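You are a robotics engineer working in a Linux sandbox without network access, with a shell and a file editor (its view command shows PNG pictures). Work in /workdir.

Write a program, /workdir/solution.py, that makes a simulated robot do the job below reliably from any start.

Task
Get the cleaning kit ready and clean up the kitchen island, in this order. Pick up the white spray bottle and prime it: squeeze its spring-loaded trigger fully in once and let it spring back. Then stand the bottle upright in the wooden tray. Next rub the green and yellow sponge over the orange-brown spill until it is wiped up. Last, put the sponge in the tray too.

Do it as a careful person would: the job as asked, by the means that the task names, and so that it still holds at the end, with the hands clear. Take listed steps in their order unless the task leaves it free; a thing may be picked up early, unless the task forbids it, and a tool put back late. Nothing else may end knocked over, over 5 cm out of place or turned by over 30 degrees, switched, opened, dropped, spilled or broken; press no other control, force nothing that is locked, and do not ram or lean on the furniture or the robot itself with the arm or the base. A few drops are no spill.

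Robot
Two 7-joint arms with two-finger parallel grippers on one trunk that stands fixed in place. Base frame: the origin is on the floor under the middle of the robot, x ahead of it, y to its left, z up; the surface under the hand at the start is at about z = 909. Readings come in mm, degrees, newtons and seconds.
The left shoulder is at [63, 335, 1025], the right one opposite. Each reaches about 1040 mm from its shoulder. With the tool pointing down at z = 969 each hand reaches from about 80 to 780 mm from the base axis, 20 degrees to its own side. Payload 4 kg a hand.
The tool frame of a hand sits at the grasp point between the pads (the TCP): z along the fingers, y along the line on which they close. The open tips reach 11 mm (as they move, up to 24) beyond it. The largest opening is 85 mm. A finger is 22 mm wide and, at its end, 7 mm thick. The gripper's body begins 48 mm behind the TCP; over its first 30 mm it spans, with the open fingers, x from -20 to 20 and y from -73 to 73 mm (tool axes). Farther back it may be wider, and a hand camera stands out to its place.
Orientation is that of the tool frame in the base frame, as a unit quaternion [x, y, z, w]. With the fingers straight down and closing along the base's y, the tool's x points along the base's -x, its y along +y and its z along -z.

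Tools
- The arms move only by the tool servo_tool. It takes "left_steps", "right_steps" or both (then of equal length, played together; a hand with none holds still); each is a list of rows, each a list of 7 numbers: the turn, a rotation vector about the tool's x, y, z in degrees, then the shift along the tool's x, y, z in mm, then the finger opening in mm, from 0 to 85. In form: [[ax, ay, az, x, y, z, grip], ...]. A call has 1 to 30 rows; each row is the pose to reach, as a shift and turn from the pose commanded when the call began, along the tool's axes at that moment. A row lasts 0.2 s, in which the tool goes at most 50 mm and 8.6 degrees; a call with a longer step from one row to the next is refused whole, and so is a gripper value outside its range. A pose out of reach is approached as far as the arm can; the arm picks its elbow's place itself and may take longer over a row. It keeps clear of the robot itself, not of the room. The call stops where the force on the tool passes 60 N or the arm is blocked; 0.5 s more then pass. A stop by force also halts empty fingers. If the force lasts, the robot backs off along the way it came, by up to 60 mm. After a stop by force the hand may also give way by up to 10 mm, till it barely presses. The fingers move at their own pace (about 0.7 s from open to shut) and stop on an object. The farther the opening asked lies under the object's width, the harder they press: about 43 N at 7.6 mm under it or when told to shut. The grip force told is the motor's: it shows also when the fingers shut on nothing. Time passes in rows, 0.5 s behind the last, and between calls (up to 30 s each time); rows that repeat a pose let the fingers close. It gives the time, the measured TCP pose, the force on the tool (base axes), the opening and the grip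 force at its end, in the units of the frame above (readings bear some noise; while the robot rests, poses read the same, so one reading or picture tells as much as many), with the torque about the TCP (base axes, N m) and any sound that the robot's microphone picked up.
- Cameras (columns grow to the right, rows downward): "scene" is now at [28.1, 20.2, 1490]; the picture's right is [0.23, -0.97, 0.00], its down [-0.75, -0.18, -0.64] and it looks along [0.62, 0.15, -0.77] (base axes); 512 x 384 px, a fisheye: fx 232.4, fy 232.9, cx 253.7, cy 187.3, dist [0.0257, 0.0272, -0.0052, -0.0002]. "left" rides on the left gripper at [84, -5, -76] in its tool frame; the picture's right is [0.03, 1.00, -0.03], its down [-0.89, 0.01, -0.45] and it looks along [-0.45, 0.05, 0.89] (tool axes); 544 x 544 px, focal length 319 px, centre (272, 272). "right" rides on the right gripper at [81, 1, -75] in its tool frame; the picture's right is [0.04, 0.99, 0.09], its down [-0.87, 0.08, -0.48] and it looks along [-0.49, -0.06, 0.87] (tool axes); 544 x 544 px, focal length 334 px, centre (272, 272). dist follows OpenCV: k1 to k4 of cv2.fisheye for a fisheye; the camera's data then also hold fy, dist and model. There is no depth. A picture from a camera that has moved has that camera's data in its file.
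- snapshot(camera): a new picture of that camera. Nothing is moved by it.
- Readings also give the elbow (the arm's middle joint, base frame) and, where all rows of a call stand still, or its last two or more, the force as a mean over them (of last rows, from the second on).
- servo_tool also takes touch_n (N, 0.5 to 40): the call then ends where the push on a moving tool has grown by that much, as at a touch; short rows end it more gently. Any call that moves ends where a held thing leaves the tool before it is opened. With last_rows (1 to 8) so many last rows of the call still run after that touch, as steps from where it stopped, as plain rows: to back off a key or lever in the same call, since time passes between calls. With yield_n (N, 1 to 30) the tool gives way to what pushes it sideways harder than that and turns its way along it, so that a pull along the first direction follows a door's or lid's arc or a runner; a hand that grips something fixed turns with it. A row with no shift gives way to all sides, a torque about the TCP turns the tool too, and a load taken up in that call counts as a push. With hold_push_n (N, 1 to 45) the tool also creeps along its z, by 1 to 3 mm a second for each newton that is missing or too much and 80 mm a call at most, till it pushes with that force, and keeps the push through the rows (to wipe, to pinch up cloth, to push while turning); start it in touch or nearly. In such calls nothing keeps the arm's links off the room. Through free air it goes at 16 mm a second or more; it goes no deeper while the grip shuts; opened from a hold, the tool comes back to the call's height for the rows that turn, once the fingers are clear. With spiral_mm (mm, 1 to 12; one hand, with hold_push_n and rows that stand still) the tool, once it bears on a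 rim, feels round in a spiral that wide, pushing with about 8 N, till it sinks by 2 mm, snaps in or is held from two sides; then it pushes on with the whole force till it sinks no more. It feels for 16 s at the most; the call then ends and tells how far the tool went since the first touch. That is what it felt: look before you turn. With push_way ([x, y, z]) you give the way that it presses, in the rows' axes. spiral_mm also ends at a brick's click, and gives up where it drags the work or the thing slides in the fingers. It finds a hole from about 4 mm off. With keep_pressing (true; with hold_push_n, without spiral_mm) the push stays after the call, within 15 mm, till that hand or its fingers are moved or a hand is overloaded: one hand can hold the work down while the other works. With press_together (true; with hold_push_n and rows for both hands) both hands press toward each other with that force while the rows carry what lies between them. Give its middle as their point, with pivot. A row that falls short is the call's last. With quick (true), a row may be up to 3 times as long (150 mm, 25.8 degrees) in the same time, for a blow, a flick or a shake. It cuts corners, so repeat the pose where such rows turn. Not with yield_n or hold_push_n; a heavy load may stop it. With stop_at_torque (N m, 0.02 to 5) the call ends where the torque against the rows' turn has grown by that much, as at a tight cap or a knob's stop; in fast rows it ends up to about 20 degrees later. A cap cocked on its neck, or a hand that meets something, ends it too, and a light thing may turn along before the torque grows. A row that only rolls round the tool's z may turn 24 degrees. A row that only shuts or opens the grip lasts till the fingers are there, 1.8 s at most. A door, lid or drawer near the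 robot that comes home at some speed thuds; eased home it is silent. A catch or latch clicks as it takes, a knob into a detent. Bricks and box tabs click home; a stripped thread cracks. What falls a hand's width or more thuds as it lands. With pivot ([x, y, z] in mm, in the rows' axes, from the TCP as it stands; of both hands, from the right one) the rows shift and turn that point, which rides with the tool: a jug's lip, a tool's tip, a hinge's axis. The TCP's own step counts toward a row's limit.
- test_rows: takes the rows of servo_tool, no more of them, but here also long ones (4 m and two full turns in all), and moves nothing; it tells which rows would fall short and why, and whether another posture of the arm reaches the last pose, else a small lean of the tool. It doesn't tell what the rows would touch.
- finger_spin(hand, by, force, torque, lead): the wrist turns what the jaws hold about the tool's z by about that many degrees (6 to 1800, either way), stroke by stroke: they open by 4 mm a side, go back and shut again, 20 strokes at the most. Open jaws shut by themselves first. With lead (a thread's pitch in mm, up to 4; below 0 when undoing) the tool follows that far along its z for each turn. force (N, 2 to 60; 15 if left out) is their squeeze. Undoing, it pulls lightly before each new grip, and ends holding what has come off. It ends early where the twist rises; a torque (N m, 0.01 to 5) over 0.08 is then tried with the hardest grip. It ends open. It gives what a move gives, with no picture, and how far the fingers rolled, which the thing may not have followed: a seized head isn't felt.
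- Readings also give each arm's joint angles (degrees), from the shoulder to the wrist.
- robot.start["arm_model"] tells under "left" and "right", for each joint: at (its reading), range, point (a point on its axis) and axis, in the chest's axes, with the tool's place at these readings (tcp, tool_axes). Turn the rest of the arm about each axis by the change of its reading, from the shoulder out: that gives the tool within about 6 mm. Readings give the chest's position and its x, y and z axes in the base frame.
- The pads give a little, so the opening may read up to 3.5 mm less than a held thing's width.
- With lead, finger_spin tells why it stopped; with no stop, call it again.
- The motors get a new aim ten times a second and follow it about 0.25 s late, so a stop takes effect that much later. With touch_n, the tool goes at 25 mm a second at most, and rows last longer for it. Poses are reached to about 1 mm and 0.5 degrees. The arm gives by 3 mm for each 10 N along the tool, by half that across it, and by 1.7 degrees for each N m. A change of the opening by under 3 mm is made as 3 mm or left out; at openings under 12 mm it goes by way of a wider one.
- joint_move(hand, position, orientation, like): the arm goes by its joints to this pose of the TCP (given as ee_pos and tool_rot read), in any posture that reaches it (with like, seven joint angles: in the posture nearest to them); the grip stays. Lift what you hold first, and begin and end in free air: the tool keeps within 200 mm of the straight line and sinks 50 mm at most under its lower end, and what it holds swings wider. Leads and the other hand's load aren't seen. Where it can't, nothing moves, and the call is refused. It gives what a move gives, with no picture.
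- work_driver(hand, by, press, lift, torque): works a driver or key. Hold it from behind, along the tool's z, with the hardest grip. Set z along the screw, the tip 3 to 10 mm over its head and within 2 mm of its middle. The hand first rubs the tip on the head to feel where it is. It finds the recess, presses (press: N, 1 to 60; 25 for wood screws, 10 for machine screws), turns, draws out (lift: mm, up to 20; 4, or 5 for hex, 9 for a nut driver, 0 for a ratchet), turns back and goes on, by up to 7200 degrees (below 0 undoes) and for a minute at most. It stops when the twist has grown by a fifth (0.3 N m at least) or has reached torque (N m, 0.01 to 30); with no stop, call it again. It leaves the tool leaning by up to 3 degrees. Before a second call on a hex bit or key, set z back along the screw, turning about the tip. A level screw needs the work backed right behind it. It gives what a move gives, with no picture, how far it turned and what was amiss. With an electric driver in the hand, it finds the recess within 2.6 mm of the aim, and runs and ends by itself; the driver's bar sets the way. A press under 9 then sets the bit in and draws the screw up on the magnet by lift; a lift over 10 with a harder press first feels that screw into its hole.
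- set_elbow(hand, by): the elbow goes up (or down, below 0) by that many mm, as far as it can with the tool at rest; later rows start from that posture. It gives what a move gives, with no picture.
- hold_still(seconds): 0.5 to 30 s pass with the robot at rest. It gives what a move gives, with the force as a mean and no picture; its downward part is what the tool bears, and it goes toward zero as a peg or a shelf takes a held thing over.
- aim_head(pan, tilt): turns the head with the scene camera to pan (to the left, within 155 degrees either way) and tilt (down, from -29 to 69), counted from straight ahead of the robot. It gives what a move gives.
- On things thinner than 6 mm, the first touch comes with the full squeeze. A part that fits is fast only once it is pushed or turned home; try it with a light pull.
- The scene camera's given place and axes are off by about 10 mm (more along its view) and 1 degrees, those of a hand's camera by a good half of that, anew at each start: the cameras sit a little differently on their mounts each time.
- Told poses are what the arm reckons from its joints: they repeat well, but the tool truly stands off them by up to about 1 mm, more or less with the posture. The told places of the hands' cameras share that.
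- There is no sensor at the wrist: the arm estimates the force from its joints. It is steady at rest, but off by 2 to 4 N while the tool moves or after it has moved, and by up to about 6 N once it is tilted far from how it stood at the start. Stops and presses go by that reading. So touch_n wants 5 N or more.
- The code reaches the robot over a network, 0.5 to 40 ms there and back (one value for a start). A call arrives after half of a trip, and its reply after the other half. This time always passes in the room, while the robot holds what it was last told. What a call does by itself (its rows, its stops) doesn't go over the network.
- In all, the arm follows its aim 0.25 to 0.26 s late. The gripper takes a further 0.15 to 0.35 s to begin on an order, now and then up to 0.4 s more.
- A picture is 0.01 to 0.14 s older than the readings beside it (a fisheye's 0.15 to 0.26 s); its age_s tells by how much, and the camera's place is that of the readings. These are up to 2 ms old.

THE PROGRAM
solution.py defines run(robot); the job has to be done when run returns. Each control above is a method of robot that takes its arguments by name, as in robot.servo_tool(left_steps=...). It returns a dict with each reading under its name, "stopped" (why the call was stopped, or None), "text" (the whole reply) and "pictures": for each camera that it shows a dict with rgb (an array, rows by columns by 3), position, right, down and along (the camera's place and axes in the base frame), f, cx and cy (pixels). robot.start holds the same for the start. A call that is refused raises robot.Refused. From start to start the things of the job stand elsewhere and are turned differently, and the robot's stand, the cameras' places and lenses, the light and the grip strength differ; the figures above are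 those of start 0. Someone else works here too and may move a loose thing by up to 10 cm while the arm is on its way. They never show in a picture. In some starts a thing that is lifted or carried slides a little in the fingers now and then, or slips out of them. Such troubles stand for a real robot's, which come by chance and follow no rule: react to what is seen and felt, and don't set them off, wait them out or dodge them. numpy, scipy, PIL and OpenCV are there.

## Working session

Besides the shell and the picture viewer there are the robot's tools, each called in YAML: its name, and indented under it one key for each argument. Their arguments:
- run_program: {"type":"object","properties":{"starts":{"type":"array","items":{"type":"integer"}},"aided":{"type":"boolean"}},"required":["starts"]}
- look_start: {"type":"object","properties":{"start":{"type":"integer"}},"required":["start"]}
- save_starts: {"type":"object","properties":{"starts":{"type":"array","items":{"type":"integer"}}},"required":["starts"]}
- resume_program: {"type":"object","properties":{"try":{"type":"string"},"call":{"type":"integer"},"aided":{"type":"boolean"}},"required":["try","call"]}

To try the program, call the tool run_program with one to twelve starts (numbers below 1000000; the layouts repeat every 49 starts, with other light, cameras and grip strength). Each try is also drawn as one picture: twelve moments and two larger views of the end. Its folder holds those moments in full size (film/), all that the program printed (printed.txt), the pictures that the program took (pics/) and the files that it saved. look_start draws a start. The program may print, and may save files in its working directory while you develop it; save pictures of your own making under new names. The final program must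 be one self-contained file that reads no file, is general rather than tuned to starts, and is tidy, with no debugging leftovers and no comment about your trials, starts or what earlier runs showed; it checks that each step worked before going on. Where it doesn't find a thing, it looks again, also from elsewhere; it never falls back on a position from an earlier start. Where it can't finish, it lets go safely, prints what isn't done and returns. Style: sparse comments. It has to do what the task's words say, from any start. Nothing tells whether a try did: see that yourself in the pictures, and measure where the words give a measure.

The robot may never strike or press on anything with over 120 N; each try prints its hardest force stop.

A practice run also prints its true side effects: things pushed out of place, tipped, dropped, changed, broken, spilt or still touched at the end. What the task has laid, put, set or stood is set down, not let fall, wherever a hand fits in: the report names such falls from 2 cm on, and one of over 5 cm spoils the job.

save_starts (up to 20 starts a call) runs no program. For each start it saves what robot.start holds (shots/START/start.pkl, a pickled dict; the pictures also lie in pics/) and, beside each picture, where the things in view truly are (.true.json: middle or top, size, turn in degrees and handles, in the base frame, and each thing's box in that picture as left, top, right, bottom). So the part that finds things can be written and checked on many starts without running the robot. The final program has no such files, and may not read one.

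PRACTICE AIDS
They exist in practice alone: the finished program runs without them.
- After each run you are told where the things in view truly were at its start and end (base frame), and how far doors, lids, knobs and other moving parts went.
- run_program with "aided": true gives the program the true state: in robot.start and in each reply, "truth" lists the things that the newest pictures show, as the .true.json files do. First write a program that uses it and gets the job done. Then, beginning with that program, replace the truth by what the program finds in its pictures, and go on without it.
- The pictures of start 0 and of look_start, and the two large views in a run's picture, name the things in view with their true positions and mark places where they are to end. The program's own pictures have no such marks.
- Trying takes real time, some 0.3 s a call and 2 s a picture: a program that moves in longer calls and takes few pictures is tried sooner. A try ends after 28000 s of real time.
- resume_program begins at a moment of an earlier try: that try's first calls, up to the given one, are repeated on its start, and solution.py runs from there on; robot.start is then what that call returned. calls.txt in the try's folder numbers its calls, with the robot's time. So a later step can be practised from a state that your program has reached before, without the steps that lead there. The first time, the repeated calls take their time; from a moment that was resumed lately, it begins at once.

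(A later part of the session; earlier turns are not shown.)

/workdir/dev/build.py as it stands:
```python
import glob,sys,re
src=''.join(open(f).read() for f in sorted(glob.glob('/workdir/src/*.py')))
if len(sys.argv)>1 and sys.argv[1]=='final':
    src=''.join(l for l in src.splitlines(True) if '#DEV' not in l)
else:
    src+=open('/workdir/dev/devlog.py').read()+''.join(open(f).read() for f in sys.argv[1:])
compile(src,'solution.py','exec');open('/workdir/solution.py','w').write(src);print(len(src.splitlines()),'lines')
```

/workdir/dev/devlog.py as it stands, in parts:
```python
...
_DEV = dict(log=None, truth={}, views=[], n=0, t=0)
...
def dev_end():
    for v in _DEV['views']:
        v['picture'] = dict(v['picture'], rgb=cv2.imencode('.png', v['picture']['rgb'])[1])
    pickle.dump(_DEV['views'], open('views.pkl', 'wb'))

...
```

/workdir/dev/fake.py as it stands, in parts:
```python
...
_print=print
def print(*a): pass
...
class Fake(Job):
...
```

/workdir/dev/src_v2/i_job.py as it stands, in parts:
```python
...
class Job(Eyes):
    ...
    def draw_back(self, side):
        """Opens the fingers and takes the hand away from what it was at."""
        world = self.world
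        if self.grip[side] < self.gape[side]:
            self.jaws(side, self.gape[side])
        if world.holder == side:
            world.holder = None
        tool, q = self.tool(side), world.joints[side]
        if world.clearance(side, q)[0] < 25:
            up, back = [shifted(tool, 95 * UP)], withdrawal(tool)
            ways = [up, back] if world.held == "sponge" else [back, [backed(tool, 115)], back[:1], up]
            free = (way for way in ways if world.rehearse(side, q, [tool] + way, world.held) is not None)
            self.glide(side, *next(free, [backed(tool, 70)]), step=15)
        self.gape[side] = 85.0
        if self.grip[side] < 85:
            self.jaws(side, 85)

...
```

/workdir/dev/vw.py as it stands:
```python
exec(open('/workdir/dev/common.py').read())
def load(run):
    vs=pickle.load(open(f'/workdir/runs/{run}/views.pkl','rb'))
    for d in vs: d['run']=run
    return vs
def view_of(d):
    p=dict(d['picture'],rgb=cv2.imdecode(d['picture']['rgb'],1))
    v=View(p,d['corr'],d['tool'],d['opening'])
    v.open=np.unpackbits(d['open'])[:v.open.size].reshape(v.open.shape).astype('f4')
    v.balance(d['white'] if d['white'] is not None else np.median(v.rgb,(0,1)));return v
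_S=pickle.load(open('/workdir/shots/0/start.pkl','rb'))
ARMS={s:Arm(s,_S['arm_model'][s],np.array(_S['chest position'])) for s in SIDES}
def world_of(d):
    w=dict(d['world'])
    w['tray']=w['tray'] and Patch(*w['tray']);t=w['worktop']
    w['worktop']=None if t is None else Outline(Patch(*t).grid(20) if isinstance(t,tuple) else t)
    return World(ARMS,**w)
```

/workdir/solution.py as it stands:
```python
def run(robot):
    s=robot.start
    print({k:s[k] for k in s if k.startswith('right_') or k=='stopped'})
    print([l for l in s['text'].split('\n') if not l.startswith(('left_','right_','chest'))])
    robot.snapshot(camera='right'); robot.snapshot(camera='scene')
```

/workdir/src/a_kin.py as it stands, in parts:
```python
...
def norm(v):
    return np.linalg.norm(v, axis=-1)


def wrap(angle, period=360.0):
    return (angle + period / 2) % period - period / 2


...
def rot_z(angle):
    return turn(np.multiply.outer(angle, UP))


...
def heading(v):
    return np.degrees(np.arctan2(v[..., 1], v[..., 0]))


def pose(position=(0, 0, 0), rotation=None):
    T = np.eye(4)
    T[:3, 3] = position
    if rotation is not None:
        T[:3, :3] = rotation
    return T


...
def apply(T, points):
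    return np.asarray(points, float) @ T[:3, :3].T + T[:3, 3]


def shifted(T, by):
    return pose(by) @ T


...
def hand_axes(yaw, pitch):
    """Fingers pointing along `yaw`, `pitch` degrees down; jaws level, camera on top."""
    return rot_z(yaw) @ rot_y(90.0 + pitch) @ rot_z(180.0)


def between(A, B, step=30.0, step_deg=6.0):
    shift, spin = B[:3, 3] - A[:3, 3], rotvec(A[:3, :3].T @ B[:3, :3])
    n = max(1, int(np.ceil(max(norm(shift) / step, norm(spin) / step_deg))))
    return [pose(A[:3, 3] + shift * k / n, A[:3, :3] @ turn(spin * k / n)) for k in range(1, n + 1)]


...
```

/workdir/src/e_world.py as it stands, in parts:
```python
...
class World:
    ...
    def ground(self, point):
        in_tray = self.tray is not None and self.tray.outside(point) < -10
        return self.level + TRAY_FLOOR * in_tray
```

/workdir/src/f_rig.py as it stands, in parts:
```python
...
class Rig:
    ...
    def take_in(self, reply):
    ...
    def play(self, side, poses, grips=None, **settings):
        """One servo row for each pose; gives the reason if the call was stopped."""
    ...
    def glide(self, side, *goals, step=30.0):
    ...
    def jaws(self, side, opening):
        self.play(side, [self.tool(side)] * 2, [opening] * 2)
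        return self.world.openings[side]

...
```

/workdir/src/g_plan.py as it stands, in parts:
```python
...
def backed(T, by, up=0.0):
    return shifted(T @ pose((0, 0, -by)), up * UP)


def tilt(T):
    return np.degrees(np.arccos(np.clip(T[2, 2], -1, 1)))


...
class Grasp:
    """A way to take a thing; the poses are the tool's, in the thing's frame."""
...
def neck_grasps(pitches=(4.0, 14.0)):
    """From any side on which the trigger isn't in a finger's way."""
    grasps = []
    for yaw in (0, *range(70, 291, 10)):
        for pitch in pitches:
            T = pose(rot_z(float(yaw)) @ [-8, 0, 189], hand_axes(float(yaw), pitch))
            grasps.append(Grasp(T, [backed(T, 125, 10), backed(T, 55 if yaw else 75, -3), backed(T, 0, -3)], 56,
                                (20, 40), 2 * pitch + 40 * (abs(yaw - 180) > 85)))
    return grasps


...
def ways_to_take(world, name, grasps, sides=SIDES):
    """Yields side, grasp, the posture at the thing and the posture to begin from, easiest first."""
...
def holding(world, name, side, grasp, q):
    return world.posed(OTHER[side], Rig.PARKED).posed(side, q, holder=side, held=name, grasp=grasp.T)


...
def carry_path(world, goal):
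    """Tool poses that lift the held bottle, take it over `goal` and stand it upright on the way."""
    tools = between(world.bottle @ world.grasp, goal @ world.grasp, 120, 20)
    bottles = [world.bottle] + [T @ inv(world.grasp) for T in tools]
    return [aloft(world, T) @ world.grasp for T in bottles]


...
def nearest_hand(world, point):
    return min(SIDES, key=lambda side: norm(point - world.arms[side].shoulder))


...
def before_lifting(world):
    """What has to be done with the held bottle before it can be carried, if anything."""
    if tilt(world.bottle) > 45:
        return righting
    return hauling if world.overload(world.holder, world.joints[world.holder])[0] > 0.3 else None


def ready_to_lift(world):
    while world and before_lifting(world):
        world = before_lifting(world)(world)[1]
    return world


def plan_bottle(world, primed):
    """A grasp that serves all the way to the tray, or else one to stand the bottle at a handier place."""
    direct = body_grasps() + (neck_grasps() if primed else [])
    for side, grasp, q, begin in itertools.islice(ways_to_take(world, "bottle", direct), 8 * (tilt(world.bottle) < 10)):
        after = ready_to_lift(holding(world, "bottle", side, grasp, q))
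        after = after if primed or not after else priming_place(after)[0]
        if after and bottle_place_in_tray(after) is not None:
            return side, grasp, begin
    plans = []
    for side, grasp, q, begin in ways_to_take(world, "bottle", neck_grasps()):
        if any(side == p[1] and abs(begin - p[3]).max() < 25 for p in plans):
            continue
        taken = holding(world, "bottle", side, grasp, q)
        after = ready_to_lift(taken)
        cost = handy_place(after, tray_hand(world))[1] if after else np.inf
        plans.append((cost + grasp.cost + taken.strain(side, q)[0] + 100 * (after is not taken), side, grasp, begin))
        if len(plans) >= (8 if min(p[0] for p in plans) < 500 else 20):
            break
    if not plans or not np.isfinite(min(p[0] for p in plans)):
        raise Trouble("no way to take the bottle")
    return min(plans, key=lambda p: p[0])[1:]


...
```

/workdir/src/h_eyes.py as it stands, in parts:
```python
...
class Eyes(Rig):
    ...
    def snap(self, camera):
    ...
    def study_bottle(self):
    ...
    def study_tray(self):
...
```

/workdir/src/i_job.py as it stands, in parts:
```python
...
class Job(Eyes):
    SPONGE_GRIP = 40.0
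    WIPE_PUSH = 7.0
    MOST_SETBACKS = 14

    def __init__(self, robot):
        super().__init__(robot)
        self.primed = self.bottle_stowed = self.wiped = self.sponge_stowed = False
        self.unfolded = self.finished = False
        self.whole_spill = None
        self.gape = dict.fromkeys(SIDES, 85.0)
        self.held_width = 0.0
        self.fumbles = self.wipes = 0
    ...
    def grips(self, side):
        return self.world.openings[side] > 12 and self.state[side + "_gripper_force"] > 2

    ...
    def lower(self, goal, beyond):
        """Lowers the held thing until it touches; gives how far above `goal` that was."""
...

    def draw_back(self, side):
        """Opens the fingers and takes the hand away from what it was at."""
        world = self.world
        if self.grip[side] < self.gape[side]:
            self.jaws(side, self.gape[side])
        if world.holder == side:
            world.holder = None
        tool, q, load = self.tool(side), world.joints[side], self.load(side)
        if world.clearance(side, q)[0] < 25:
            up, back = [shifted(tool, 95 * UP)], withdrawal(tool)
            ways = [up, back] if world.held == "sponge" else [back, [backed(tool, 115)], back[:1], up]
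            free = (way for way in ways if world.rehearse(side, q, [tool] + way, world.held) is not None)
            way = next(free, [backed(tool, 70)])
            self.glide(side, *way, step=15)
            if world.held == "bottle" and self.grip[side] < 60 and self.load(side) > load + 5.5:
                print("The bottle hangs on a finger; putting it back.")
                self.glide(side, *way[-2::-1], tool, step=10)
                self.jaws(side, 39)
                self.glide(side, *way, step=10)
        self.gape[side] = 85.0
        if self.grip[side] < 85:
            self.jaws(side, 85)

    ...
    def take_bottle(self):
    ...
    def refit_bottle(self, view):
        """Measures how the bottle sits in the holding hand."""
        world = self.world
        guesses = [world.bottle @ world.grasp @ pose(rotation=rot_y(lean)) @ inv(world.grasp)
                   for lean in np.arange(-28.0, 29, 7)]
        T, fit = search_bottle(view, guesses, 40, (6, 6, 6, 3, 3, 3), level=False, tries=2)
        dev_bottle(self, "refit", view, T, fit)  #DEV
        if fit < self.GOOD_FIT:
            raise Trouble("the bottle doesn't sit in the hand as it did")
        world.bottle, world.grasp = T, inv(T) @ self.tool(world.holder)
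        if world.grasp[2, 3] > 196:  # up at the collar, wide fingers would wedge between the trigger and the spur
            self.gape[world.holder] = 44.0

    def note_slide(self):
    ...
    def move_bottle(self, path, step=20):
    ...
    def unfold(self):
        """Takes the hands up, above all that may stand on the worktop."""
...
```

resume_program:
  try: "029_start237"
  call: 47

```text
start 237: the program ran to its end; ended at 89 s after 2 calls; force stops 0; side effects: spray cleaner is still touched; sponge was laid on the spill, not wiped over it; picture: runs/031_start237/film.png
truly, at the start (base frame, mm): spray bottle middle [907.0, -82.0, 1050.0], turned 91.0 degrees; sponge middle [508.0, -200.0, 931.0]
truly, at the end (base frame, mm): spray bottle middle [760.0, -34.0, 1051.0], turned 133.0 degrees; spray bottle trigger middle [782.0, -66.0, 1141.0], turned to -0.0 degrees (shut 0.0, open 20.0); serving tray top [667.0, 414.0, 924.0], turned 173.0 degrees; sponge middle [508.0, -200.0, 931.0]; middle island unit drawer middle [624.0, 52.0, 793.0], slid to 0.0 (shut 0.0, open 475.0)
truly, parts that move: spray bottle trigger turns from 0 (shut) to 20 (open) degrees: -0 at the start, -0 to -0 on the way, -0 at the end; middle island unit drawer slides from 0 (shut) to 475 (open) mm: 0 at the start, 0 to 0 on the way, 0 at the end
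{'stopped': None, 'right_ee_pos': [739.1, -32.2, 1111.8], 'right_tool_rot': [0.658, 0.213, 0.693, -0.203], 'right_contact_force': [0.1, 0.4, -2.2], 'right_mean force': [0.32, 0.16, -1.55], 'right_ft_torque': [0.15, 0.19, 0.17], 'right_grip_width': 56.0, 'right_gripper_force': 0.0, 'right_joint angles': [1.5, 40.6, -21.8, 106.0, 19.8, -54.7, 3.7], 'right_elbow': [331.8, -329.0, 1345.9]}
['t: 89.0', "right joints allow a turn about the tool's z of: [350.0, -340.0]", 'head pan, tilt: [31.6, 45.0]']
```

resume_program:
  try: "029_start237"
  call: 48

```text
start 237: the program ran to its end; ended at 92 s after 2 calls; force stops 0; side effects: spray cleaner is still touched; sponge was laid on the spill, not wiped over it; picture: runs/032_start237/film.png
truly, at the start (base frame, mm): spray bottle middle [907.0, -82.0, 1050.0], turned 91.0 degrees; sponge middle [508.0, -200.0, 931.0]
truly, at the end (base frame, mm): spray bottle middle [655.0, -112.0, 1073.0], turned 119.0 degrees; serving tray top [667.0, 414.0, 924.0], turned 173.0 degrees; sponge middle [508.0, -200.0, 931.0]; middle island unit drawer middle [624.0, 52.0, 793.0], slid to 0.0 (shut 0.0, open 475.0)
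truly, parts that move: spray bottle trigger turns from 0 (shut) to 20 (open) degrees: -0 at the start, -0 to -0 on the way, -0 at the end; middle island unit drawer slides from 0 (shut) to 475 (open) mm: 0 at the start, 0 to 0 on the way, 0 at the end
{'stopped': None, 'right_ee_pos': [643.7, -95.8, 1166.2], 'right_tool_rot': [0.659, 0.214, 0.692, -0.201], 'right_contact_force': [0.7, 1.2, -4.1], 'right_ft_torque': [0.13, 0.54, -0.14], 'right_grip_width': 56.4, 'right_gripper_force': 2.3, 'right_joint angles': [-8.0, 24.2, -23.5, 123.3, 24.9, -57.2, -3.1], 'right_elbow': [227.9, -360.0, 1410.1]}
['t: 91.7', "right joints allow a turn about the tool's z of: [350.0, -200.0]", 'head pan, tilt: [31.6, 45.0]']
```

```bash
cd /workdir; cp dev/final_v3.py solution.py; sed -n 1,60p src/c_bottle.py; grep -n "^def " src/c_bottle.py; sed -n '/^def refine_bottle/,/^def standing/p' src/c_bottle.py | head -70; python3 - <<'E'
import cv2,numpy as np,glob
a=[]
for r in ('030','031','032'):
    f=sorted(glob.glob(f'runs/{r}_start237/pics/*right.png'))[-1]; g=sorted(glob.glob(f'runs/{r}_start237/pics/*scene.png'))[-1]
    a.append(np.vstack([cv2.resize(cv2.imread(f),(420,420)),cv2.resize(cv2.imread(g)[80:240,330:490],(420,420))]))
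cv2.imwrite('/workdir/dev/m.png',np.hstack(a))
E
```

```text
# ---------------------------------------------------------------- the bottle
# Its frame: origin under the middle of its foot, z up the neck, the nozzle toward -x.

BODY = ((0, 51, 27), (7, 53, 29), (99, 53, 29), (114, 49, 27), (130, 40.5, 24), (160, 25, 19), (182, 13.5, 13.5))
COLLAR_RADIUS = 16.3
TRIGGER_PIVOT = np.array([-35.3, 0.0, 248.0])
TRIGGER_TRAVEL = 20.0
BOTTLE_MIDDLE = np.array([0.0, 0.0, 130.0])
WHITE, TEAL = 1, 2


def ring(z, a, b, count=24):
    power = 1.0 if a == b else 0.8
    angle = np.linspace(0, 2 * np.pi, count, endpoint=False)
    round_ = np.column_stack([np.cos(angle), np.sin(angle)])
    return np.column_stack([np.sign(round_) * abs(round_) ** power * [a, b], np.full(count, z)])


def slab(profile, half):
    return np.array([(x, y, z) for x, z in profile for y in (-half, half)], float)


def label_strips(side, xs, bottom, top):
    xs = np.asarray(xs, float)
    ys = side * 29.2 * (1 - abs(xs / 53.2) ** 2.5) ** 0.4
    low, high = (np.column_stack([xs, ys, np.interp(xs, np.linspace(xs[0], xs[-1], len(z)), z)])
                 for z in (bottom, top))
    return [(np.array([low[k], low[k + 1], high[k + 1], high[k]]), side * unit(np.cross(UP, low[k + 1] - low[k])))
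            for k in range(len(xs) - 1)]


FRONT_LABEL = (-49, -43, -33, -18, 0, 18, 33, 43, 49)
LABELS = (label_strips(-1, FRONT_LABEL, (38, 53), (97.5,)) + label_strips(-1, FRONT_LABEL, (12,), (24, 31, 38, 37))
          + label_strips(1, (-40, -30, -15, 0, 15, 30, 40), (77.5,), (84.5,))
          + label_strips(1, (-44.5, -40), (14,), (84.5,)) + label_strips(1, (40, 44.5), (14,), (84.5,)))
BELLY = np.vstack([ring(*r) for r in BODY[:5]])
SHOULDER = np.vstack([ring(*r) for r in BODY[4:]])
NECK, COLLAR, STEM = (np.vstack([ring(z, r, r, 16) for z in zs]) for zs, r in
                      (((182, 207), 13.5), ((207, 225), COLLAR_RADIUS), ((225, 238), 10.5)))
HEAD = slab(((-44, 249), (-44, 268.5), (18, 266), (18, 236), (-12, 238)), 11.5)
SPUR = slab(((18, 236), (18, 266), (26, 264), (33, 257), (40, 229), (38, 226), (33, 226)), 11.5)
NOZZLE = slab(((-58, 251.5), (-58, 266), (-44, 266), (-44, 251.5)), 7.2)
TRIGGER = (slab(((-39, 247), (-31.5, 245), (-40, 222), (-46, 221.5)), 6.5),
           slab(((-40, 222), (-46, 221.5), (-44.6, 202), (-40, 201.5)), 6.5))
BOTTLE_HULL = np.vstack([BELLY, HEAD, SPUR, NOZZLE])


def bottle_parts(eye, squeeze):
    """The bottle's convex parts with their colours, from far to near as seen from `eye`."""
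    def stack(low, high, seen_from_high):
        return low + high if seen_from_high else high + low

    x, _, z = eye
    trigger = [((p - TRIGGER_PIVOT) @ rot_y(squeeze) + TRIGGER_PIVOT, TEAL) for p in TRIGGER]
    top = stack([(NECK, WHITE)], [(COLLAR, TEAL), (STEM, TEAL)], z > 207)
    top = stack(stack(trigger, top, x > -20), [(HEAD, WHITE)], z > 240)
    top = stack([(NOZZLE, TEAL)], stack(top, [(SPUR, WHITE)], x > 17), x > -44)
    labels = [(strip, TEAL) for strip, normal in LABELS if unit(eye - strip[0]) @ normal > 0.12]
14:def ring(z, a, b, count=24):
21:def slab(profile, half):
25:def label_strips(side, xs, bottom, top):
50:def bottle_parts(eye, squeeze):
118:def slide_bottle(view, T, within, level=True):
141:def refine_bottle(views, guess, spread, squeeze=0.0, within=14.0):
179:def search_bottle(view, guesses, within, spread, level=True, tries=4):
191:def trigger_angle(view, guess):
197:def standing_guesses(foot):
201:def lying_guesses(under_middle):
def refine_bottle(views, guess, spread, squeeze=0.0, within=14.0):
    """Pulls the model's edges onto the pictures'. `spread` is the prior: shifts in mm, turns in degrees."""
    middle = apply(guess, BOTTLE_MIDDLE)

    def placed(x):
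        return pose(middle + x[:3], turn(x[3:])) @ shifted(guess, -middle)

    x, prior = np.zeros(6), np.diag(1 / np.square(spread, dtype=float))
    for share in (1, 1, 0.8, 0.7, 0.6, 0.5, 0.4, 0.3, 0.2, 0.15, 0.1, 0.1):
        A, b, support = prior.copy(), -prior @ x, []
        for view in views:
            reach = np.clip(share * within * view.f[0] / norm(middle - view.eye), 2, 35)
            offsets = np.arange(-reach - 0.75, reach + 0.8, 0.5)
            points, normal, teal = BottleSketch(view, placed(x), squeeze).edges()
            if not len(points):
                continue
            at = view.project(apply(placed(x), points))
            line = at[:, None] + offsets[:, None] * normal[:, None]
            colour = np.stack([sample(view.log[..., c], line) for c in range(3)], -1)
            pale = (colour[..., 1] > -0.8) & (np.ptp(colour, axis=-1) < 0.3)
            change = np.tanh(norm(np.diff(colour, axis=1)) * pale[:, :-1] / 0.12)
            strength = np.where(teal[:, None], -np.diff(sample(view.teal, line), axis=1) / 0.2, change)
            strength *= ndimage.minimum_filter1d(sample(view.open, line), 5, axis=1)[:, 1:] > 0.9
            mid = offsets[1:] - 0.25
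            best = (strength * np.exp(-0.5 * (mid / reach) ** 2)).argmax(1)
            peak = np.maximum(strength, 1e-3) ** 2 * (abs(mid - mid[best, None]) < 1.1)
            miss = peak @ mid / peak.sum(1)
            weight = np.clip(strength[np.arange(len(best)), best] * 3 - 0.3, 0, 1) / (1 + (2 * miss / reach) ** 2) ** 2
            support += list(weight > 0.2)
            weight *= np.where(teal, 0.3, 0.15) / reach
            J = np.column_stack([((view.project(apply(placed(x + 0.01 * e), points)) - at) * normal).sum(1) / 0.01
                                 for e in np.eye(6)])
            A, b = A + J.T * weight @ J, b + J.T * weight @ miss
        x = x + np.linalg.solve(A, b)
    likeness = np.mean([BottleSketch(view, placed(x), squeeze).likeness() for view in views])
    return placed(x), np.sqrt(likeness * np.sum(support) / max(len(support), 40))


def search_bottle(view, guesses, within, spread, level=True, tries=4):
    slid = []
    for T in guesses:
        T = slide_bottle(view, slide_bottle(view, T, within, level), 20, level)
        slid.append((BottleSketch(view, T).likeness(), T))
    slid.sort(key=lambda item: -item[0])
    fits = [refine_bottle([view], T, spread) for _, T in slid[:tries]]
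    best = max(fits, key=lambda fit: fit[1])[0]
    fits += [refine_bottle([view], best @ pose(rotation=rot_z(spin)), spread, within=8) for spin in (-6, 0, 6)]
    return max(fits, key=lambda fit: fit[1])


def trigger_angle(view, guess):
    fits = [refine_bottle([view], guess, (4, 4, 4, 2, 2, 2), squeeze, 8) for squeeze in (0.0, TRIGGER_TRAVEL)]
    T = max(fits, key=lambda fit: fit[1])[0]
    return max(np.arange(-2.0, TRIGGER_TRAVEL + 4), key=lambda angle: BottleSketch(view, T, angle).likeness())


def standing_guesses(foot):
```

View /workdir/dev/m.png

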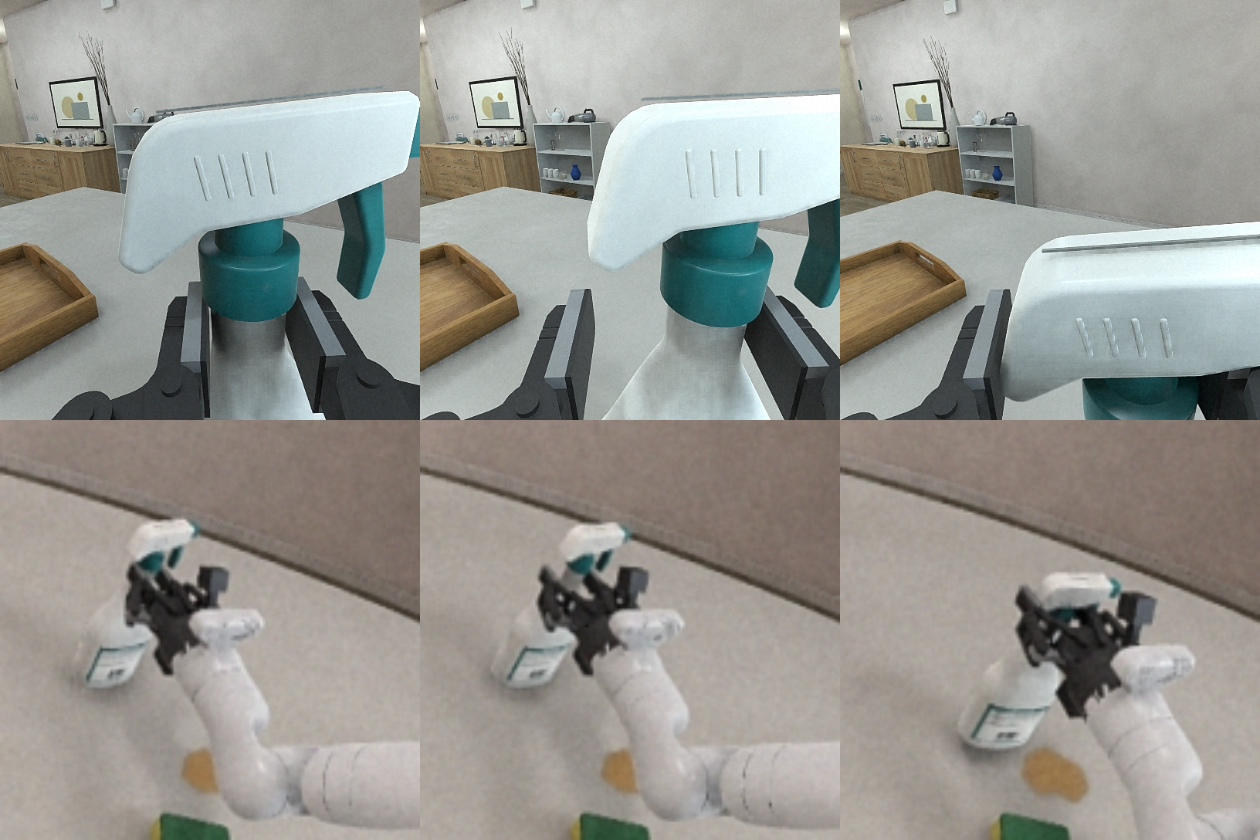

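```bash
cd /workdir; python3 dev/build.py; cat dev/sum.py | head -30; grep -h -B1 -A3 "lowered" runs/02[14]_start*/log.txt | grep -B1 -A1 "lowered" | grep -A2 " w [23][0-9]\.\(.*\)touch_n': 12" | cut -c1-130 | head -70
```

```text
2105 lines
import sys,glob,re
for pre in sys.argv[1:]:
  for f in sorted(glob.glob(f'/workdir/runs/{pre}*/log.txt'),key=lambda f:int(re.search(r'start(\d+)',f)[1])):
    t=open(f).read();g=lambda p:re.findall(p,t)
    fits=lambda k:min([float(x) for x in g(r'bottle '+k+r'.* fit (\S+)')] or [9])
    print(f.split('/')[3],'fit',fits('study'),fits('approach'),fits('refit'),'low',' '.join(x for x in g(r'lowered \[\S+ \S+ (\S+)\]')),'trig',*[f'{a[0]}{b}/{c}' for a,b,c in g(r'trigger (True|False) (\S+)\.00 (\S+)\.00')],'stain',*[f'{a}:{b}' for a,b in g(r'stain (\d+) (\S+)')][:5],'cal',*g(r'calibrated .*\] (\S+)'),'T',len(g('TROUBLE')),'PRED',len(g('PRED')),'SLID'*('SLID' in t),*set(g(r'heard: (?!click)(\w+ ?\w*)')))
 46   100   . servo r [742.1 -117.4 1098.8] q [20, 38, -16, 106, -41, -65, 31] w 29.50 41.90 F [4.4 1.8 -3.2] {'touch_n': 12} !! s
 46   100 lowered [-0.9 0.7 -0.7]
 47   102   . servo r [742.1 -117.3 1099.3] q [20, 38, -16, 105, -41, -65, 31] w 43.60 0.10 F [4.3 2.5 -1.3]  
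--
 50   100   . servo l [689.4 22.1 1101.0] q [31, 43, -26, 96, -59, -79, 47] w 30.80 37.40 F [0.2 -1.8 -6.2] {'touch_n': 12} !! sto
 50   100 lowered [-1.0 -0.4 -0.8]
 51   102   . servo l [689.4 21.8 1098.7] q [31, 43, -26, 96, -60, -78, 48] w 56.00 0.00 F [0.6 -0.8 -3.3]  
--
 49   105   . servo l [662.1 -6.8 1099.7] q [-17, 53, -40, 80, 110, -53, -56] w 30.50 33.20 F [1.5 -1.9 -6.7] {'touch_n': 12} !! s
 49   105 lowered [-1.2 -0.2 1.8]
 50   106   . servo l [662.1 -6.8 1099.8] q [-17, 53, -40, 80, 110, -53, -56] w 56.00 0.10 F [2.5 -1.7 -1.6]  
--
 46    98   . servo r [685.6 -28.5 1095.4] q [-13, 41, -32, 107, 49, -48, -11] w 30.80 39.00 F [0.1 2.7 -3.3] {'touch_n': 12} !! s
 46    98 lowered [-1.1 1.6 0.0]
 47   100   . servo r [685.6 -28.1 1095.1] q [-13, 41, -32, 107, 49, -48, -11] w 55.60 0.00 F [-0.1 2.4 -1.2]  
--
 43    80   . servo r [785.7 -56.9 1103.6] q [32, 37, 13, 100, -7, -42, -2] w 30.10 33.60 F [-1.1 0.8 0.1] {'touch_n': 12} !! stop
 43    80 lowered [0.2 -1.1 -0.2]
 44    82   . servo r [785.7 -56.9 1103.6] q [32, 37, 13, 100, -7, -42, -2] w 56.30 0.10 F [-2.5 0.7 0.0]  
--
 46    95   . servo r [759.3 -45.4 1113.2] q [-9, 44, -37, 102, 18, -46, 13] w 29.50 31.90 F [1.3 -2.6 -4.6] {'touch_n': 12} !! st
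 46    95 lowered [0.8 0.4 1.2]
 47    96   . servo r [759.2 -44.9 1113.0] q [-9, 44, -37, 102, 18, -46, 13] w 43.60 0.00 F [0.9 -2.1 -3.7]  
--
 46    92   . servo r [776.1 -24.2 1105.9] q [58, 59, 32, 57, -112, -60, 69] w 30.40 36.30 F [-2.6 0.2 -3.7] {'touch_n': 12} !! st
 46    92 lowered [0.7 -0.9 0.7]
 47    95   . servo r [776.3 -24.2 1104.9] q [58, 59, 32, 57, -112, -60, 69] w 56.00 0.00 F [-3.3 0.7 0.2]  
```

run_program:
  starts: [237]
  aided: true

```text
start 237: the program ran to its end; ended at 172 s after 97 calls; force stops 0; side effects: spray cleaner tipped; sponge was laid on the spill, not wiped over it; picture: runs/033_start237/film.png
truly, at the start (base frame, mm): spray bottle middle [907.0, -82.0, 1050.0], turned 91.0 degrees; sponge middle [508.0, -200.0, 931.0]
truly, at the end (base frame, mm): spray bottle middle [749.0, -186.0, 943.0], turned 80.0 degrees; spray bottle trigger middle [831.0, -238.0, 940.0], turned to -0.0 degrees (shut 0.0, open 20.0); serving tray top [667.0, 414.0, 924.0], turned 173.0 degrees; sponge middle [501.0, -203.0, 931.0]; far island unit drawer middle [658.0, -502.0, 793.0], slid to 0.0 (shut 0.0, open 475.0)
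truly, parts that move: spray bottle trigger turns from 0 (shut) to 20 (open) degrees: -0 at the start, -0 to -0 on the way, -0 at the end; far island unit drawer slides from 0 (shut) to 475 (open) mm: 0 at the start, 0 to 0 on the way, 0 at the end; middle island unit drawer slides from 0 (shut) to 475 (open) mm: 0 at the start, 0 to 0 on the way, 0 at the end
Setback: no way to take the bottle
Setback: no way to take the bottle
Setback: no way to take the bottle
Setback: no way to take the bottle
Setback: no way to take the bottle
Setback: no way to take the bottle
Setback: no way to take the bottle
Setback: no way to take the bottle
Setback: no way to take the bottle
Setback: no way to take the bottle
Setback: no way to take the bottle
Setback: no way to take the bottle
Setback: no way to take the bottle
Setback: no way to take the bottle
Setback: no way to take the bottle
Not done: priming the bottle, standing the bottle in the tray, wiping up the spill, putting the sponge in the tray.
```

```bash
cd /workdir; grep -n "calibrated\|level\|bottle study" runs/033_start237/log.txt | head -8 | cut -c1-200; sed -n '/ plan /,/TROUBLE/p' runs/033_start237/log.txt | cut -c1-175
```

```text
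10:  8    29 survey B [943.6 -72.0 94.1] e [36.6 10.0] S [528.0 -190.0 104.0] e [20.0 10.0] T [716.0 440.0 174.0] e [49.0 26.0] [430.0 275.0] spill [681.2 -214.5] level 909.00
15: 15    38 calibrated left [-5.0 -3.3 8.4] [0.2 -0.3 -0.5] 0.98
16: 16    38 tray B [943.6 -72.0 94.1] e [36.6 10.0] S [528.0 -190.0 104.0] e [20.0 10.0] T [673.2 412.9 173.1] e [6.2 -1.1] [426.9 276.3] spill [681.2 -214.5] level 909.00
24: 27    55 calibrated right [-5.1 2.8 11.1] [0.2 0.1 -0.6] 0.95
25: 28    55 bottle study [906.7 -79.9 915.7] 91.17 0.01 fit 0.88 err [-0.3 -0.5 0.5 0.2 0.0 0.0]
53: 51    96 bottle study [558.1 -237.1 928.0] -70.83 81.38 fit 0.47 err [124.1 -22.6 -107.5 177.2 73.4 0.0]
56: 54   106 bottle study [616.8 -161.6 948.8] 79.82 92.12 fit 0.89 err [0.0 -1.6 0.7 -0.2 1.1 0.0]
62: 57   111 bottle study [616.3 -161.8 948.8] 80.11 91.66 fit 0.91 err [-0.3 -1.3 1.8 0.1 0.7 0.0]
 28    55 plan right [1.4 7.9 189.0] [-0.2 -1.0 -0.1] [52.3 42.2 24.4 89.0 -67.6 -42.8 36.2]
 29    63   . joint r [775.8 -59.5 1123.3] q [52, 42, 24, 89, -66, -43, 35] w 85.20 0.00 F [-0.8 0.5 2.8]  
 30    64   . servo r [775.8 -59.6 1123.2] q [52, 42, 24, 89, -66, -43, 35] w 56.40 0.10 F [-0.8 0.3 2.6]  
 31    64 bottle approach [906.0 -78.9 915.9] 90.52 0.03 fit 0.87 err [-1.0 0.5 0.7 -0.5 0.0 0.0]
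 32    66   . servo r [843.8 -69.1 1105.5] q [45, 49, 24, 76, -70, -37, 39] w 56.40 0.00 F [-0.1 1.1 1.8]  
 33    66 bottle approach [904.9 -78.5 916.5] 91.69 0.02 fit 0.84 err [-2.0 1.0 1.3 0.7 0.0 0.0]
 34    68   . servo r [896.9 -76.9 1102.1] q [40, 54, 24, 67, -70, -32, 42] w 56.40 0.10 F [0.2 1.0 1.9]  
 35    68 bottle approach [904.8 -78.5 916.3] 92.01 0.02 fit 0.81 err [-2.1 1.0 1.1 1.0 0.0 0.0]
 36    68   . servo r [897.1 -78.0 1105.7] q [40, 53, 24, 67, -68, -31, 40] w 56.40 0.00 F [0.1 -0.1 1.8]  
 37    71   . servo r [897.2 -78.1 1105.5] q [40, 53, 24, 67, -69, -31, 40] w 30.40 36.00 F [0.2 -0.2 1.4]  
 37    71 STEP handle_bottle
 38    72   . servo r [897.4 -77.4 1192.9] q [39, 48, 22, 61, -83, -28, 61] w 32.80 36.50 F [0.0 -1.1 -6.9]  
 39    76   . servo r [742.9 -28.3 1193.7] q [-2, 30, -28, 97, 24, -29, -6] w 32.80 36.90 F [0.0 0.0 -7.2]  
 40    76 bottle refit [725.4 -28.1 976.6] 131.63 6.24 fit 0.87 err [-2.4 -0.8 0.5 -0.4 1.2 0.0]
 40    76 STEP handle_bottle
 41    78   . servo r [743.4 -29.0 1225.0] q [-4, 28, -30, 94, 26, -24, -9] w 32.80 36.80 F [-3.3 0.0 -8.0]  
 42    79   . servo r [742.9 -27.7 1221.4] q [-6, 31, -31, 96, 31, -34, -7] w 32.80 36.60 F [0.9 0.9 -5.3]  
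 43    79 bottle refit [749.4 -23.1 1003.8] 135.04 0.20 fit 0.92 err [-2.2 -1.2 -0.4 0.0 -0.8 0.0]
 45    81 tray watch [0.0 0.0] 0.00
 45    81 load true-assumed [2.4 0.9 -0.2] yaw -0.04 tilt 1 
 46    87   . servo r [744.0 -27.9 1133.6] q [-4, 40, -27, 102, 27, -47, 0] w 32.80 36.80 F [2.3 0.0 0.3] {'touch_n': 12} !! stopped in row 26 (right hand): the force on the t
 46    87 lowered [0.9 0.2 0.7]
 47    88   . servo r [744.1 -27.7 1132.3] q [-4, 40, -27, 102, 27, -47, 0] w 43.60 0.10 F [1.3 0.1 -2.1]  
 48    91   . servo r [652.6 -99.5 1188.8] q [-17, 23, -30, 118, 35, -50, -9] w 43.60 0.00 F [1.2 -0.4 -7.5]  
 49    93   . servo r [652.8 -99.9 1187.1] q [-17, 23, -30, 118, 35, -50, -9] w 85.20 0.00 F [1.2 -0.3 -4.7]  
 49    93 STEP take_bottle
 50    96   . joint r [543.3 -126.1 1144.1] q [12, 0, -7, 131, 12, -22, -6] w 85.20 0.10 F [2.7 -0.8 2.4]  
 51    96 bottle study [558.1 -237.1 928.0] -70.83 81.38 fit 0.47 err [124.1 -22.6 -107.5 177.2 73.4 0.0]
 52   102   . joint r [635.3 -240.2 1081.1] q [-2, 13, -4, 100, -27, 28, 45] w 85.60 0.50 F [6.7 5.2 22.3]  
 53   106   . joint r [666.8 -216.3 1179.9] q [-16, 28, -2, 74, -62, 74, 98] w 85.20 0.00 F [0.0 1.3 2.1]  
 54   106 bottle study [616.8 -161.6 948.8] 79.82 92.12 fit 0.89 err [0.0 -1.6 0.7 -0.2 1.1 0.0]
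 54   106 TROUBLE no way to take the bottle
```

```bash
cd /workdir; cp -r src dev/src_v4; cat dev/exp_low.py; cat dev/build.py; (timeout 400 python3 dev/fake.py 0 40 1 lying | cut -c1-170 | tail -20)
```

```text
_plan_sponge = plan_sponge
def plan_sponge(world, wiped):
    global plan_sponge
    plan_sponge = _plan_sponge
    for side, grasp, q, begin in ways_to_take(world, "sponge", sponge_drags()[int(world.sponge[0, 3] > 730)::2]):
        dev_log("DRAG")
        return side, grasp, begin
    return _plan_sponge(world, wiped)
import glob,sys,re
src=''.join(open(f).read() for f in sorted(glob.glob('/workdir/src/*.py')))
if len(sys.argv)>1 and sys.argv[1]=='final':
    src=''.join(l for l in src.splitlines(True) if '#DEV' not in l)
else:
    src+=open('/workdir/dev/devlog.py').read()+''.join(open(f).read() for f in sys.argv[1:])
compile(src,'solution.py','exec');open('/workdir/solution.py','w').write(src);print(len(src.splitlines()),'lines')
7 8 FAIL 0 (99, '') {'no way to take the bottle': 15}
8 9 FAIL 0 (99, '') {'no way to take the bottle': 15}
9 10 FAIL 0 (99, '') {'no way to take the bottle': 15}
10 11 FAIL 0 (99, '') {'no way to take the bottle': 15}
12 13 FAIL 0 (99, '') {'no way to take the bottle': 15}
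13 14 FAIL 0 (94, 'joint@9') {'no way to take the bottle': 15}
15 16 FAIL 0 (99, '') {'no way to take the bottle': 15}
17 18 FAIL 0 (99, '') {'no way to take the bottle': 15}
20 21 FAIL 0 (99, '') {'no way to take the bottle': 15}
22 23 FAIL 0 (99, '') {'no way to take the bottle': 15}
23 24 FAIL 0 (99, '') {'no way to take the bottle': 15}
24 25 FAIL 0 (99, '') {'no way to take the bottle': 15}
26 27 FAIL 0 (99, '') {'no way to take the bottle': 15}
28 29 FAIL 0 (99, '') {'no way to take the bottle': 15}
30 31 FAIL 0 (90, 'servo@1') {'no way to take the bottle': 15}
33 34 FAIL 0 (99, '') {'no way to take the bottle': 15}
34 35 FAIL 0 (99, '') {'no way to take the bottle': 15}
35 36 FAIL 0 (99, '') {'no way to take the bottle': 15}
37 38 FAIL 0 (99, '') {'no way to take the bottle': 15}
done 40 [40.   1.2  3.3]
```

```bash
cd /workdir; python3 - <<'E'
def sub(p,old,new):
    s=open(p).read(); assert s.count(old)==1,(p,old); open(p,'w').write(s.replace(old,new))
J='src/i_job.py'; G='src/g_plan.py'
sub(J,'''    def draw_back(self, side):
        """Opens the fingers and takes the hand away from what it was at."""
        world = self.world
''','''    def duck_trigger(self, side):
        """Slides the loosened fingers down the neck: higher up they would hook the trigger as they open."""
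        world, tool = self.world, self.tool(side)
        above = min(tool[2, 3] - world.ground(tool[:3, 3]) - self.UNDER_TRIGGER, 40)
        if above > 1:
            self.jaws(side, min(world.openings[side] + 8, 85))
            self.play(side, between(tool, shifted(tool, -above * UP), 3), touch_n=12)

    def draw_back(self, side):
        """Opens the fingers and takes the hand away from what it was at."""
        world = self.world
        if world.holder == side and world.held == "bottle" and self.grips(side):
            self.duck_trigger(side)
''')
sub(J,'''        tool, q, load = self.tool(side), world.joints[side], self.load(side)
''','''        tool, q = self.tool(side), world.joints[side]
''')
sub(J,'''            way = next(free, [backed(tool, 70)])
            self.glide(side, *way, step=15)
            if world.held == "bottle" and self.grip[side] < 60 and self.load(side) > load + 5.5:
                print("The bottle hangs on a finger; putting it back.")
                self.glide(side, *way[-2::-1], tool, step=10)
                self.jaws(side, 39)
                self.glide(side, *way, step=10)
''','''            self.glide(side, *next(free, [backed(tool, 70)]), step=15)
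''')
sub(J,'''        if world.grasp[2, 3] > 196:  # up at the collar, wide fingers would wedge between the trigger and the spur
            self.gape[world.holder] = 44.0
''','')
sub(J,'''    WIPE_PUSH = 7.0
''','''    WIPE_PUSH = 7.0
    UNDER_TRIGGER = 185.0
''')
# the bottle stays where it is while the hand slides down
sub(J,'''        if world.holder == side and world.held == "bottle" and self.grips(side):
            self.duck_trigger(side)
        if self.grip[side] < self.gape[side]:
            self.jaws(side, self.gape[side])
        if world.holder == side:
            world.holder = None
''','''        if world.holder == side:
            world.holder = None
            if world.held == "bottle" and self.grips(side):
                self.duck_trigger(side)
        if self.grip[side] < self.gape[side]:
            self.jaws(side, self.gape[side])
''')
sub(G,'''            T = pose(rot_z(float(yaw)) @ [-8, 0, 189], hand_axes(float(yaw), pitch))
            grasps.append(Grasp(T, [backed(T, 125, 10), backed(T, 55 if yaw else 75, -3), backed(T, 0, -3)], 56,
                                (20, 40), 2 * pitch + 40 * (abs(yaw - 180) > 85)))
''','''            T = backed(pose(188 * UP, hand_axes(float(yaw), pitch)), 8)
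            grasps.append(Grasp(T, [backed(T, 125, 10), backed(T, 55 if yaw else 75, -3), backed(T, 0, -3)], 56,
                                (20, 40), 2 * abs(pitch) + 40 * (abs(yaw - 180) > 85)))
''')
sub(G,'''    plans = []
    for side, grasp, q, begin in ways_to_take(world, "bottle", neck_grasps()):
''','''    plans, leaning = [], neck_grasps((-8.0, -20.0, 26.0)) if tilt(world.bottle) > 45 else []
    for side, grasp, q, begin in ways_to_take(world, "bottle", neck_grasps() + leaning):
''')
E
cat dev/vw.py | head; (timeout 500 python3 dev/fake.py 0 40 1 lying | cut -c1-170 | tail -22)
```

```text
exec(open('/workdir/dev/common.py').read())
def load(run):
    vs=pickle.load(open(f'/workdir/runs/{run}/views.pkl','rb'))
    for d in vs: d['run']=run
    return vs
def view_of(d):
    p=dict(d['picture'],rgb=cv2.imdecode(d['picture']['rgb'],1))
    v=View(p,d['corr'],d['tool'],d['opening'])
    v.open=np.unpackbits(d['open'])[:v.open.size].reshape(v.open.shape).astype('f4')
    v.balance(d['white'] if d['white'] is not None else np.median(v.rgb,(0,1)));return v
0 0 FAIL 0 (99, '') {'no way to take the bottle': 15}
1 1 FAIL 0 (99, '') {'no way to take the bottle': 15}
3 3 FAIL 0 (99, '') {'no way to take the bottle': 15}
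4 4 FAIL 0 (99, '') {'no way to take the bottle': 15}
5 5 FAIL 0 (99, '') {'no way to take the bottle': 15}
8 9 FAIL 0 (99, '') {'no way to take the bottle': 15}
9 10 FAIL 0 (99, '') {'no way to take the bottle': 15}
10 11 FAIL 0 (99, '') {'no way to take the bottle': 15}
12 13 FAIL 0 (99, '') {'no way to take the bottle': 15}
13 14 FAIL 0 (94, 'joint@9') {'no way to take the bottle': 15}
15 16 FAIL 0 (99, '') {'no way to take the bottle': 15}
20 21 FAIL 0 (99, '') {'no way to take the bottle': 15}
22 23 FAIL 0 (99, '') {'no way to take the bottle': 15}
23 24 FAIL 0 (99, '') {'no way to take the bottle': 15}
24 25 FAIL 0 (99, '') {'no way to take the bottle': 15}
28 29 FAIL 0 (99, '') {'no way to take the bottle': 15}
30 31 FAIL 0 (90, 'servo@1') {'no way to take the bottle': 15}
33 34 FAIL 0 (99, '') {'no way to take the bottle': 15}
34 35 FAIL 0 (99, '') {'no way to take the bottle': 15}
35 36 FAIL 0 (99, '') {'no way to take the bottle': 15}
done 40 [50.   1.5  5.5]
```

```bash
cd /workdir; cat > /tmp/ly.py <<'E'
import sys; sys.argv=sys.argv[:1]
exec(open('/workdir/dev/fake.py').read())
for seed in (0,1,3,4,5,8,9,10,12,15,20,22,23,24,28,33,34,35):
    j=Fake(seed,1,'lying'); w=replace(j.true,joints={s:Rig.PARKED for s in SIDES},openings=dict(left=85.,right=85.))
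    neck=apply(w.bottle,[0,0,188]); side=nearest_hand(w,neck); d=neck-w.arms[side].shoulder
    out=[]
    for op in (85.,56.):
        w.openings=dict(left=op,right=op); r={}
        for p in (-45.,-32.,-20.,-8.,4.,14.,26.,40.):
            ways=list(itertools.islice(ways_to_take(w,'bottle',neck_grasps((p,))),6))
            ok=sum(bool(ready_to_lift(holding(w,'bottle',s,g,q))) for s,g,q,b in ways)
            if ways: r[int(p)]=f'{ok}/{len(ways)}'
        out.append(r)
    _print(seed,'dist',int(norm(d[:2])),'dir',int(wrap(heading(w.bottle[:3,2])-heading(d))),*out)
E
python3 /tmp/ly.py
```

```text
0 dist 927 dir 69 {} {}
1 dist 890 dir 31 {-45: '0/6', -32: '0/6'} {-45: '0/6', -32: '0/6'}
3 dist 981 dir -44 {} {}
4 dist 837 dir 69 {-45: '0/6', -32: '0/5'} {-45: '0/6', -32: '0/5'}
5 dist 849 dir 45 {-45: '0/6', -32: '0/6', -20: '5/5'} {-45: '0/6', -32: '0/6', -20: '5/5'}
8 dist 982 dir 55 {} {}
9 dist 708 dir -176 {14: '0/6', 26: '0/6', 40: '0/6'} {14: '0/6', 26: '0/6', 40: '0/6'}
10 dist 728 dir -137 {4: '0/5', 14: '0/6', 26: '0/6', 40: '0/6'} {4: '0/5', 14: '0/6', 26: '0/6', 40: '0/6'}
12 dist 927 dir -67 {} {}
15 dist 829 dir -14 {-45: '0/6', -32: '0/6'} {-45: '0/6', -32: '0/6'}
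20 dist 1087 dir 41 {} {}
22 dist 857 dir -34 {-45: '0/6', -32: '0/6'} {-45: '0/6', -32: '0/6'}
23 dist 1081 dir 15 {} {}
24 dist 959 dir -69 {} {}
28 dist 643 dir 153 {-8: '0/4', 4: '0/6', 14: '0/6', 26: '0/6', 40: '0/6'} {-8: '0/4', 4: '0/6', 14: '0/6', 26: '0/6', 40: '0/6'}
33 dist 951 dir -28 {-45: '0/5'} {-45: '0/5'}
34 dist 451 dir 152 {} {}
35 dist 1023 dir -26 {} {}
```

```bash
cd /workdir; cat > dev/exp_rel.py <<'E'

_neck = neck_grasps
def neck_grasps(pitches=(4.0, 14.0)):
    return [g for g in _neck(pitches) if abs(g.T[1, 2]) > 0.9]
def body_grasps(_b=body_grasps):
    return _b()
def run(robot):
    job = Job(robot); w = job.world
    job.unfold(); job.study_tray()
    rng = np.random.default_rng(int(w.joints['left'][3] * 100))
    try:
        for dz in (9, 28, 18, 30, 13):
            job.study_bottle()
            if tilt(w.bottle) > 10: print('TOPPLED'); break
            ways = [x for x in itertools.islice(ways_to_take(w, 'bottle', neck_grasps()), 12) if not before_lifting(holding(w, 'bottle', *x[:3]))]
            if not ways: print('no way'); break
            side, grasp, q, begin = ways[rng.integers(len(ways))]
            globals()['plan_bottle'] = lambda *a: (side, grasp, begin)
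            sb, job.study_bottle = job.study_bottle, lambda: None
            job.take_bottle(); job.study_bottle = sb
            goal = w.bottle
            w.holder = None; job.jaws(side, 38); job.glide(side, shifted(job.tool(side), dz * UP), step=5); width = job.jaws(side, 0); w.holder = side
            job.take_in({})
            for _ in range(2): job.move_bottle(carry_path(w, goal))
            job.lower(goal, 12); h = job.tool(side)[2, 3] - w.level
            job.snap('scene'); a = _DEV['truth']['spray bottle']
            job.draw_back(side)
            job.snap(side); b = _DEV['truth']['spray bottle']
            print(side, 'yaw', int(heading(grasp.T[:3, 2])), 'pitch', int(np.degrees(np.arcsin(-grasp.T[2, 2]))), 'h', int(h), 'w', width, 'moved', np.subtract(b['centre'], a['centre']), 'turn', b['yaw'] - a['yaw'], 'tilt', a.get('tilt'), b.get('tilt'))
    finally:
        dev_end()
E
python3 dev/build.py dev/exp_rel.py
```

```text
2139 lines
```

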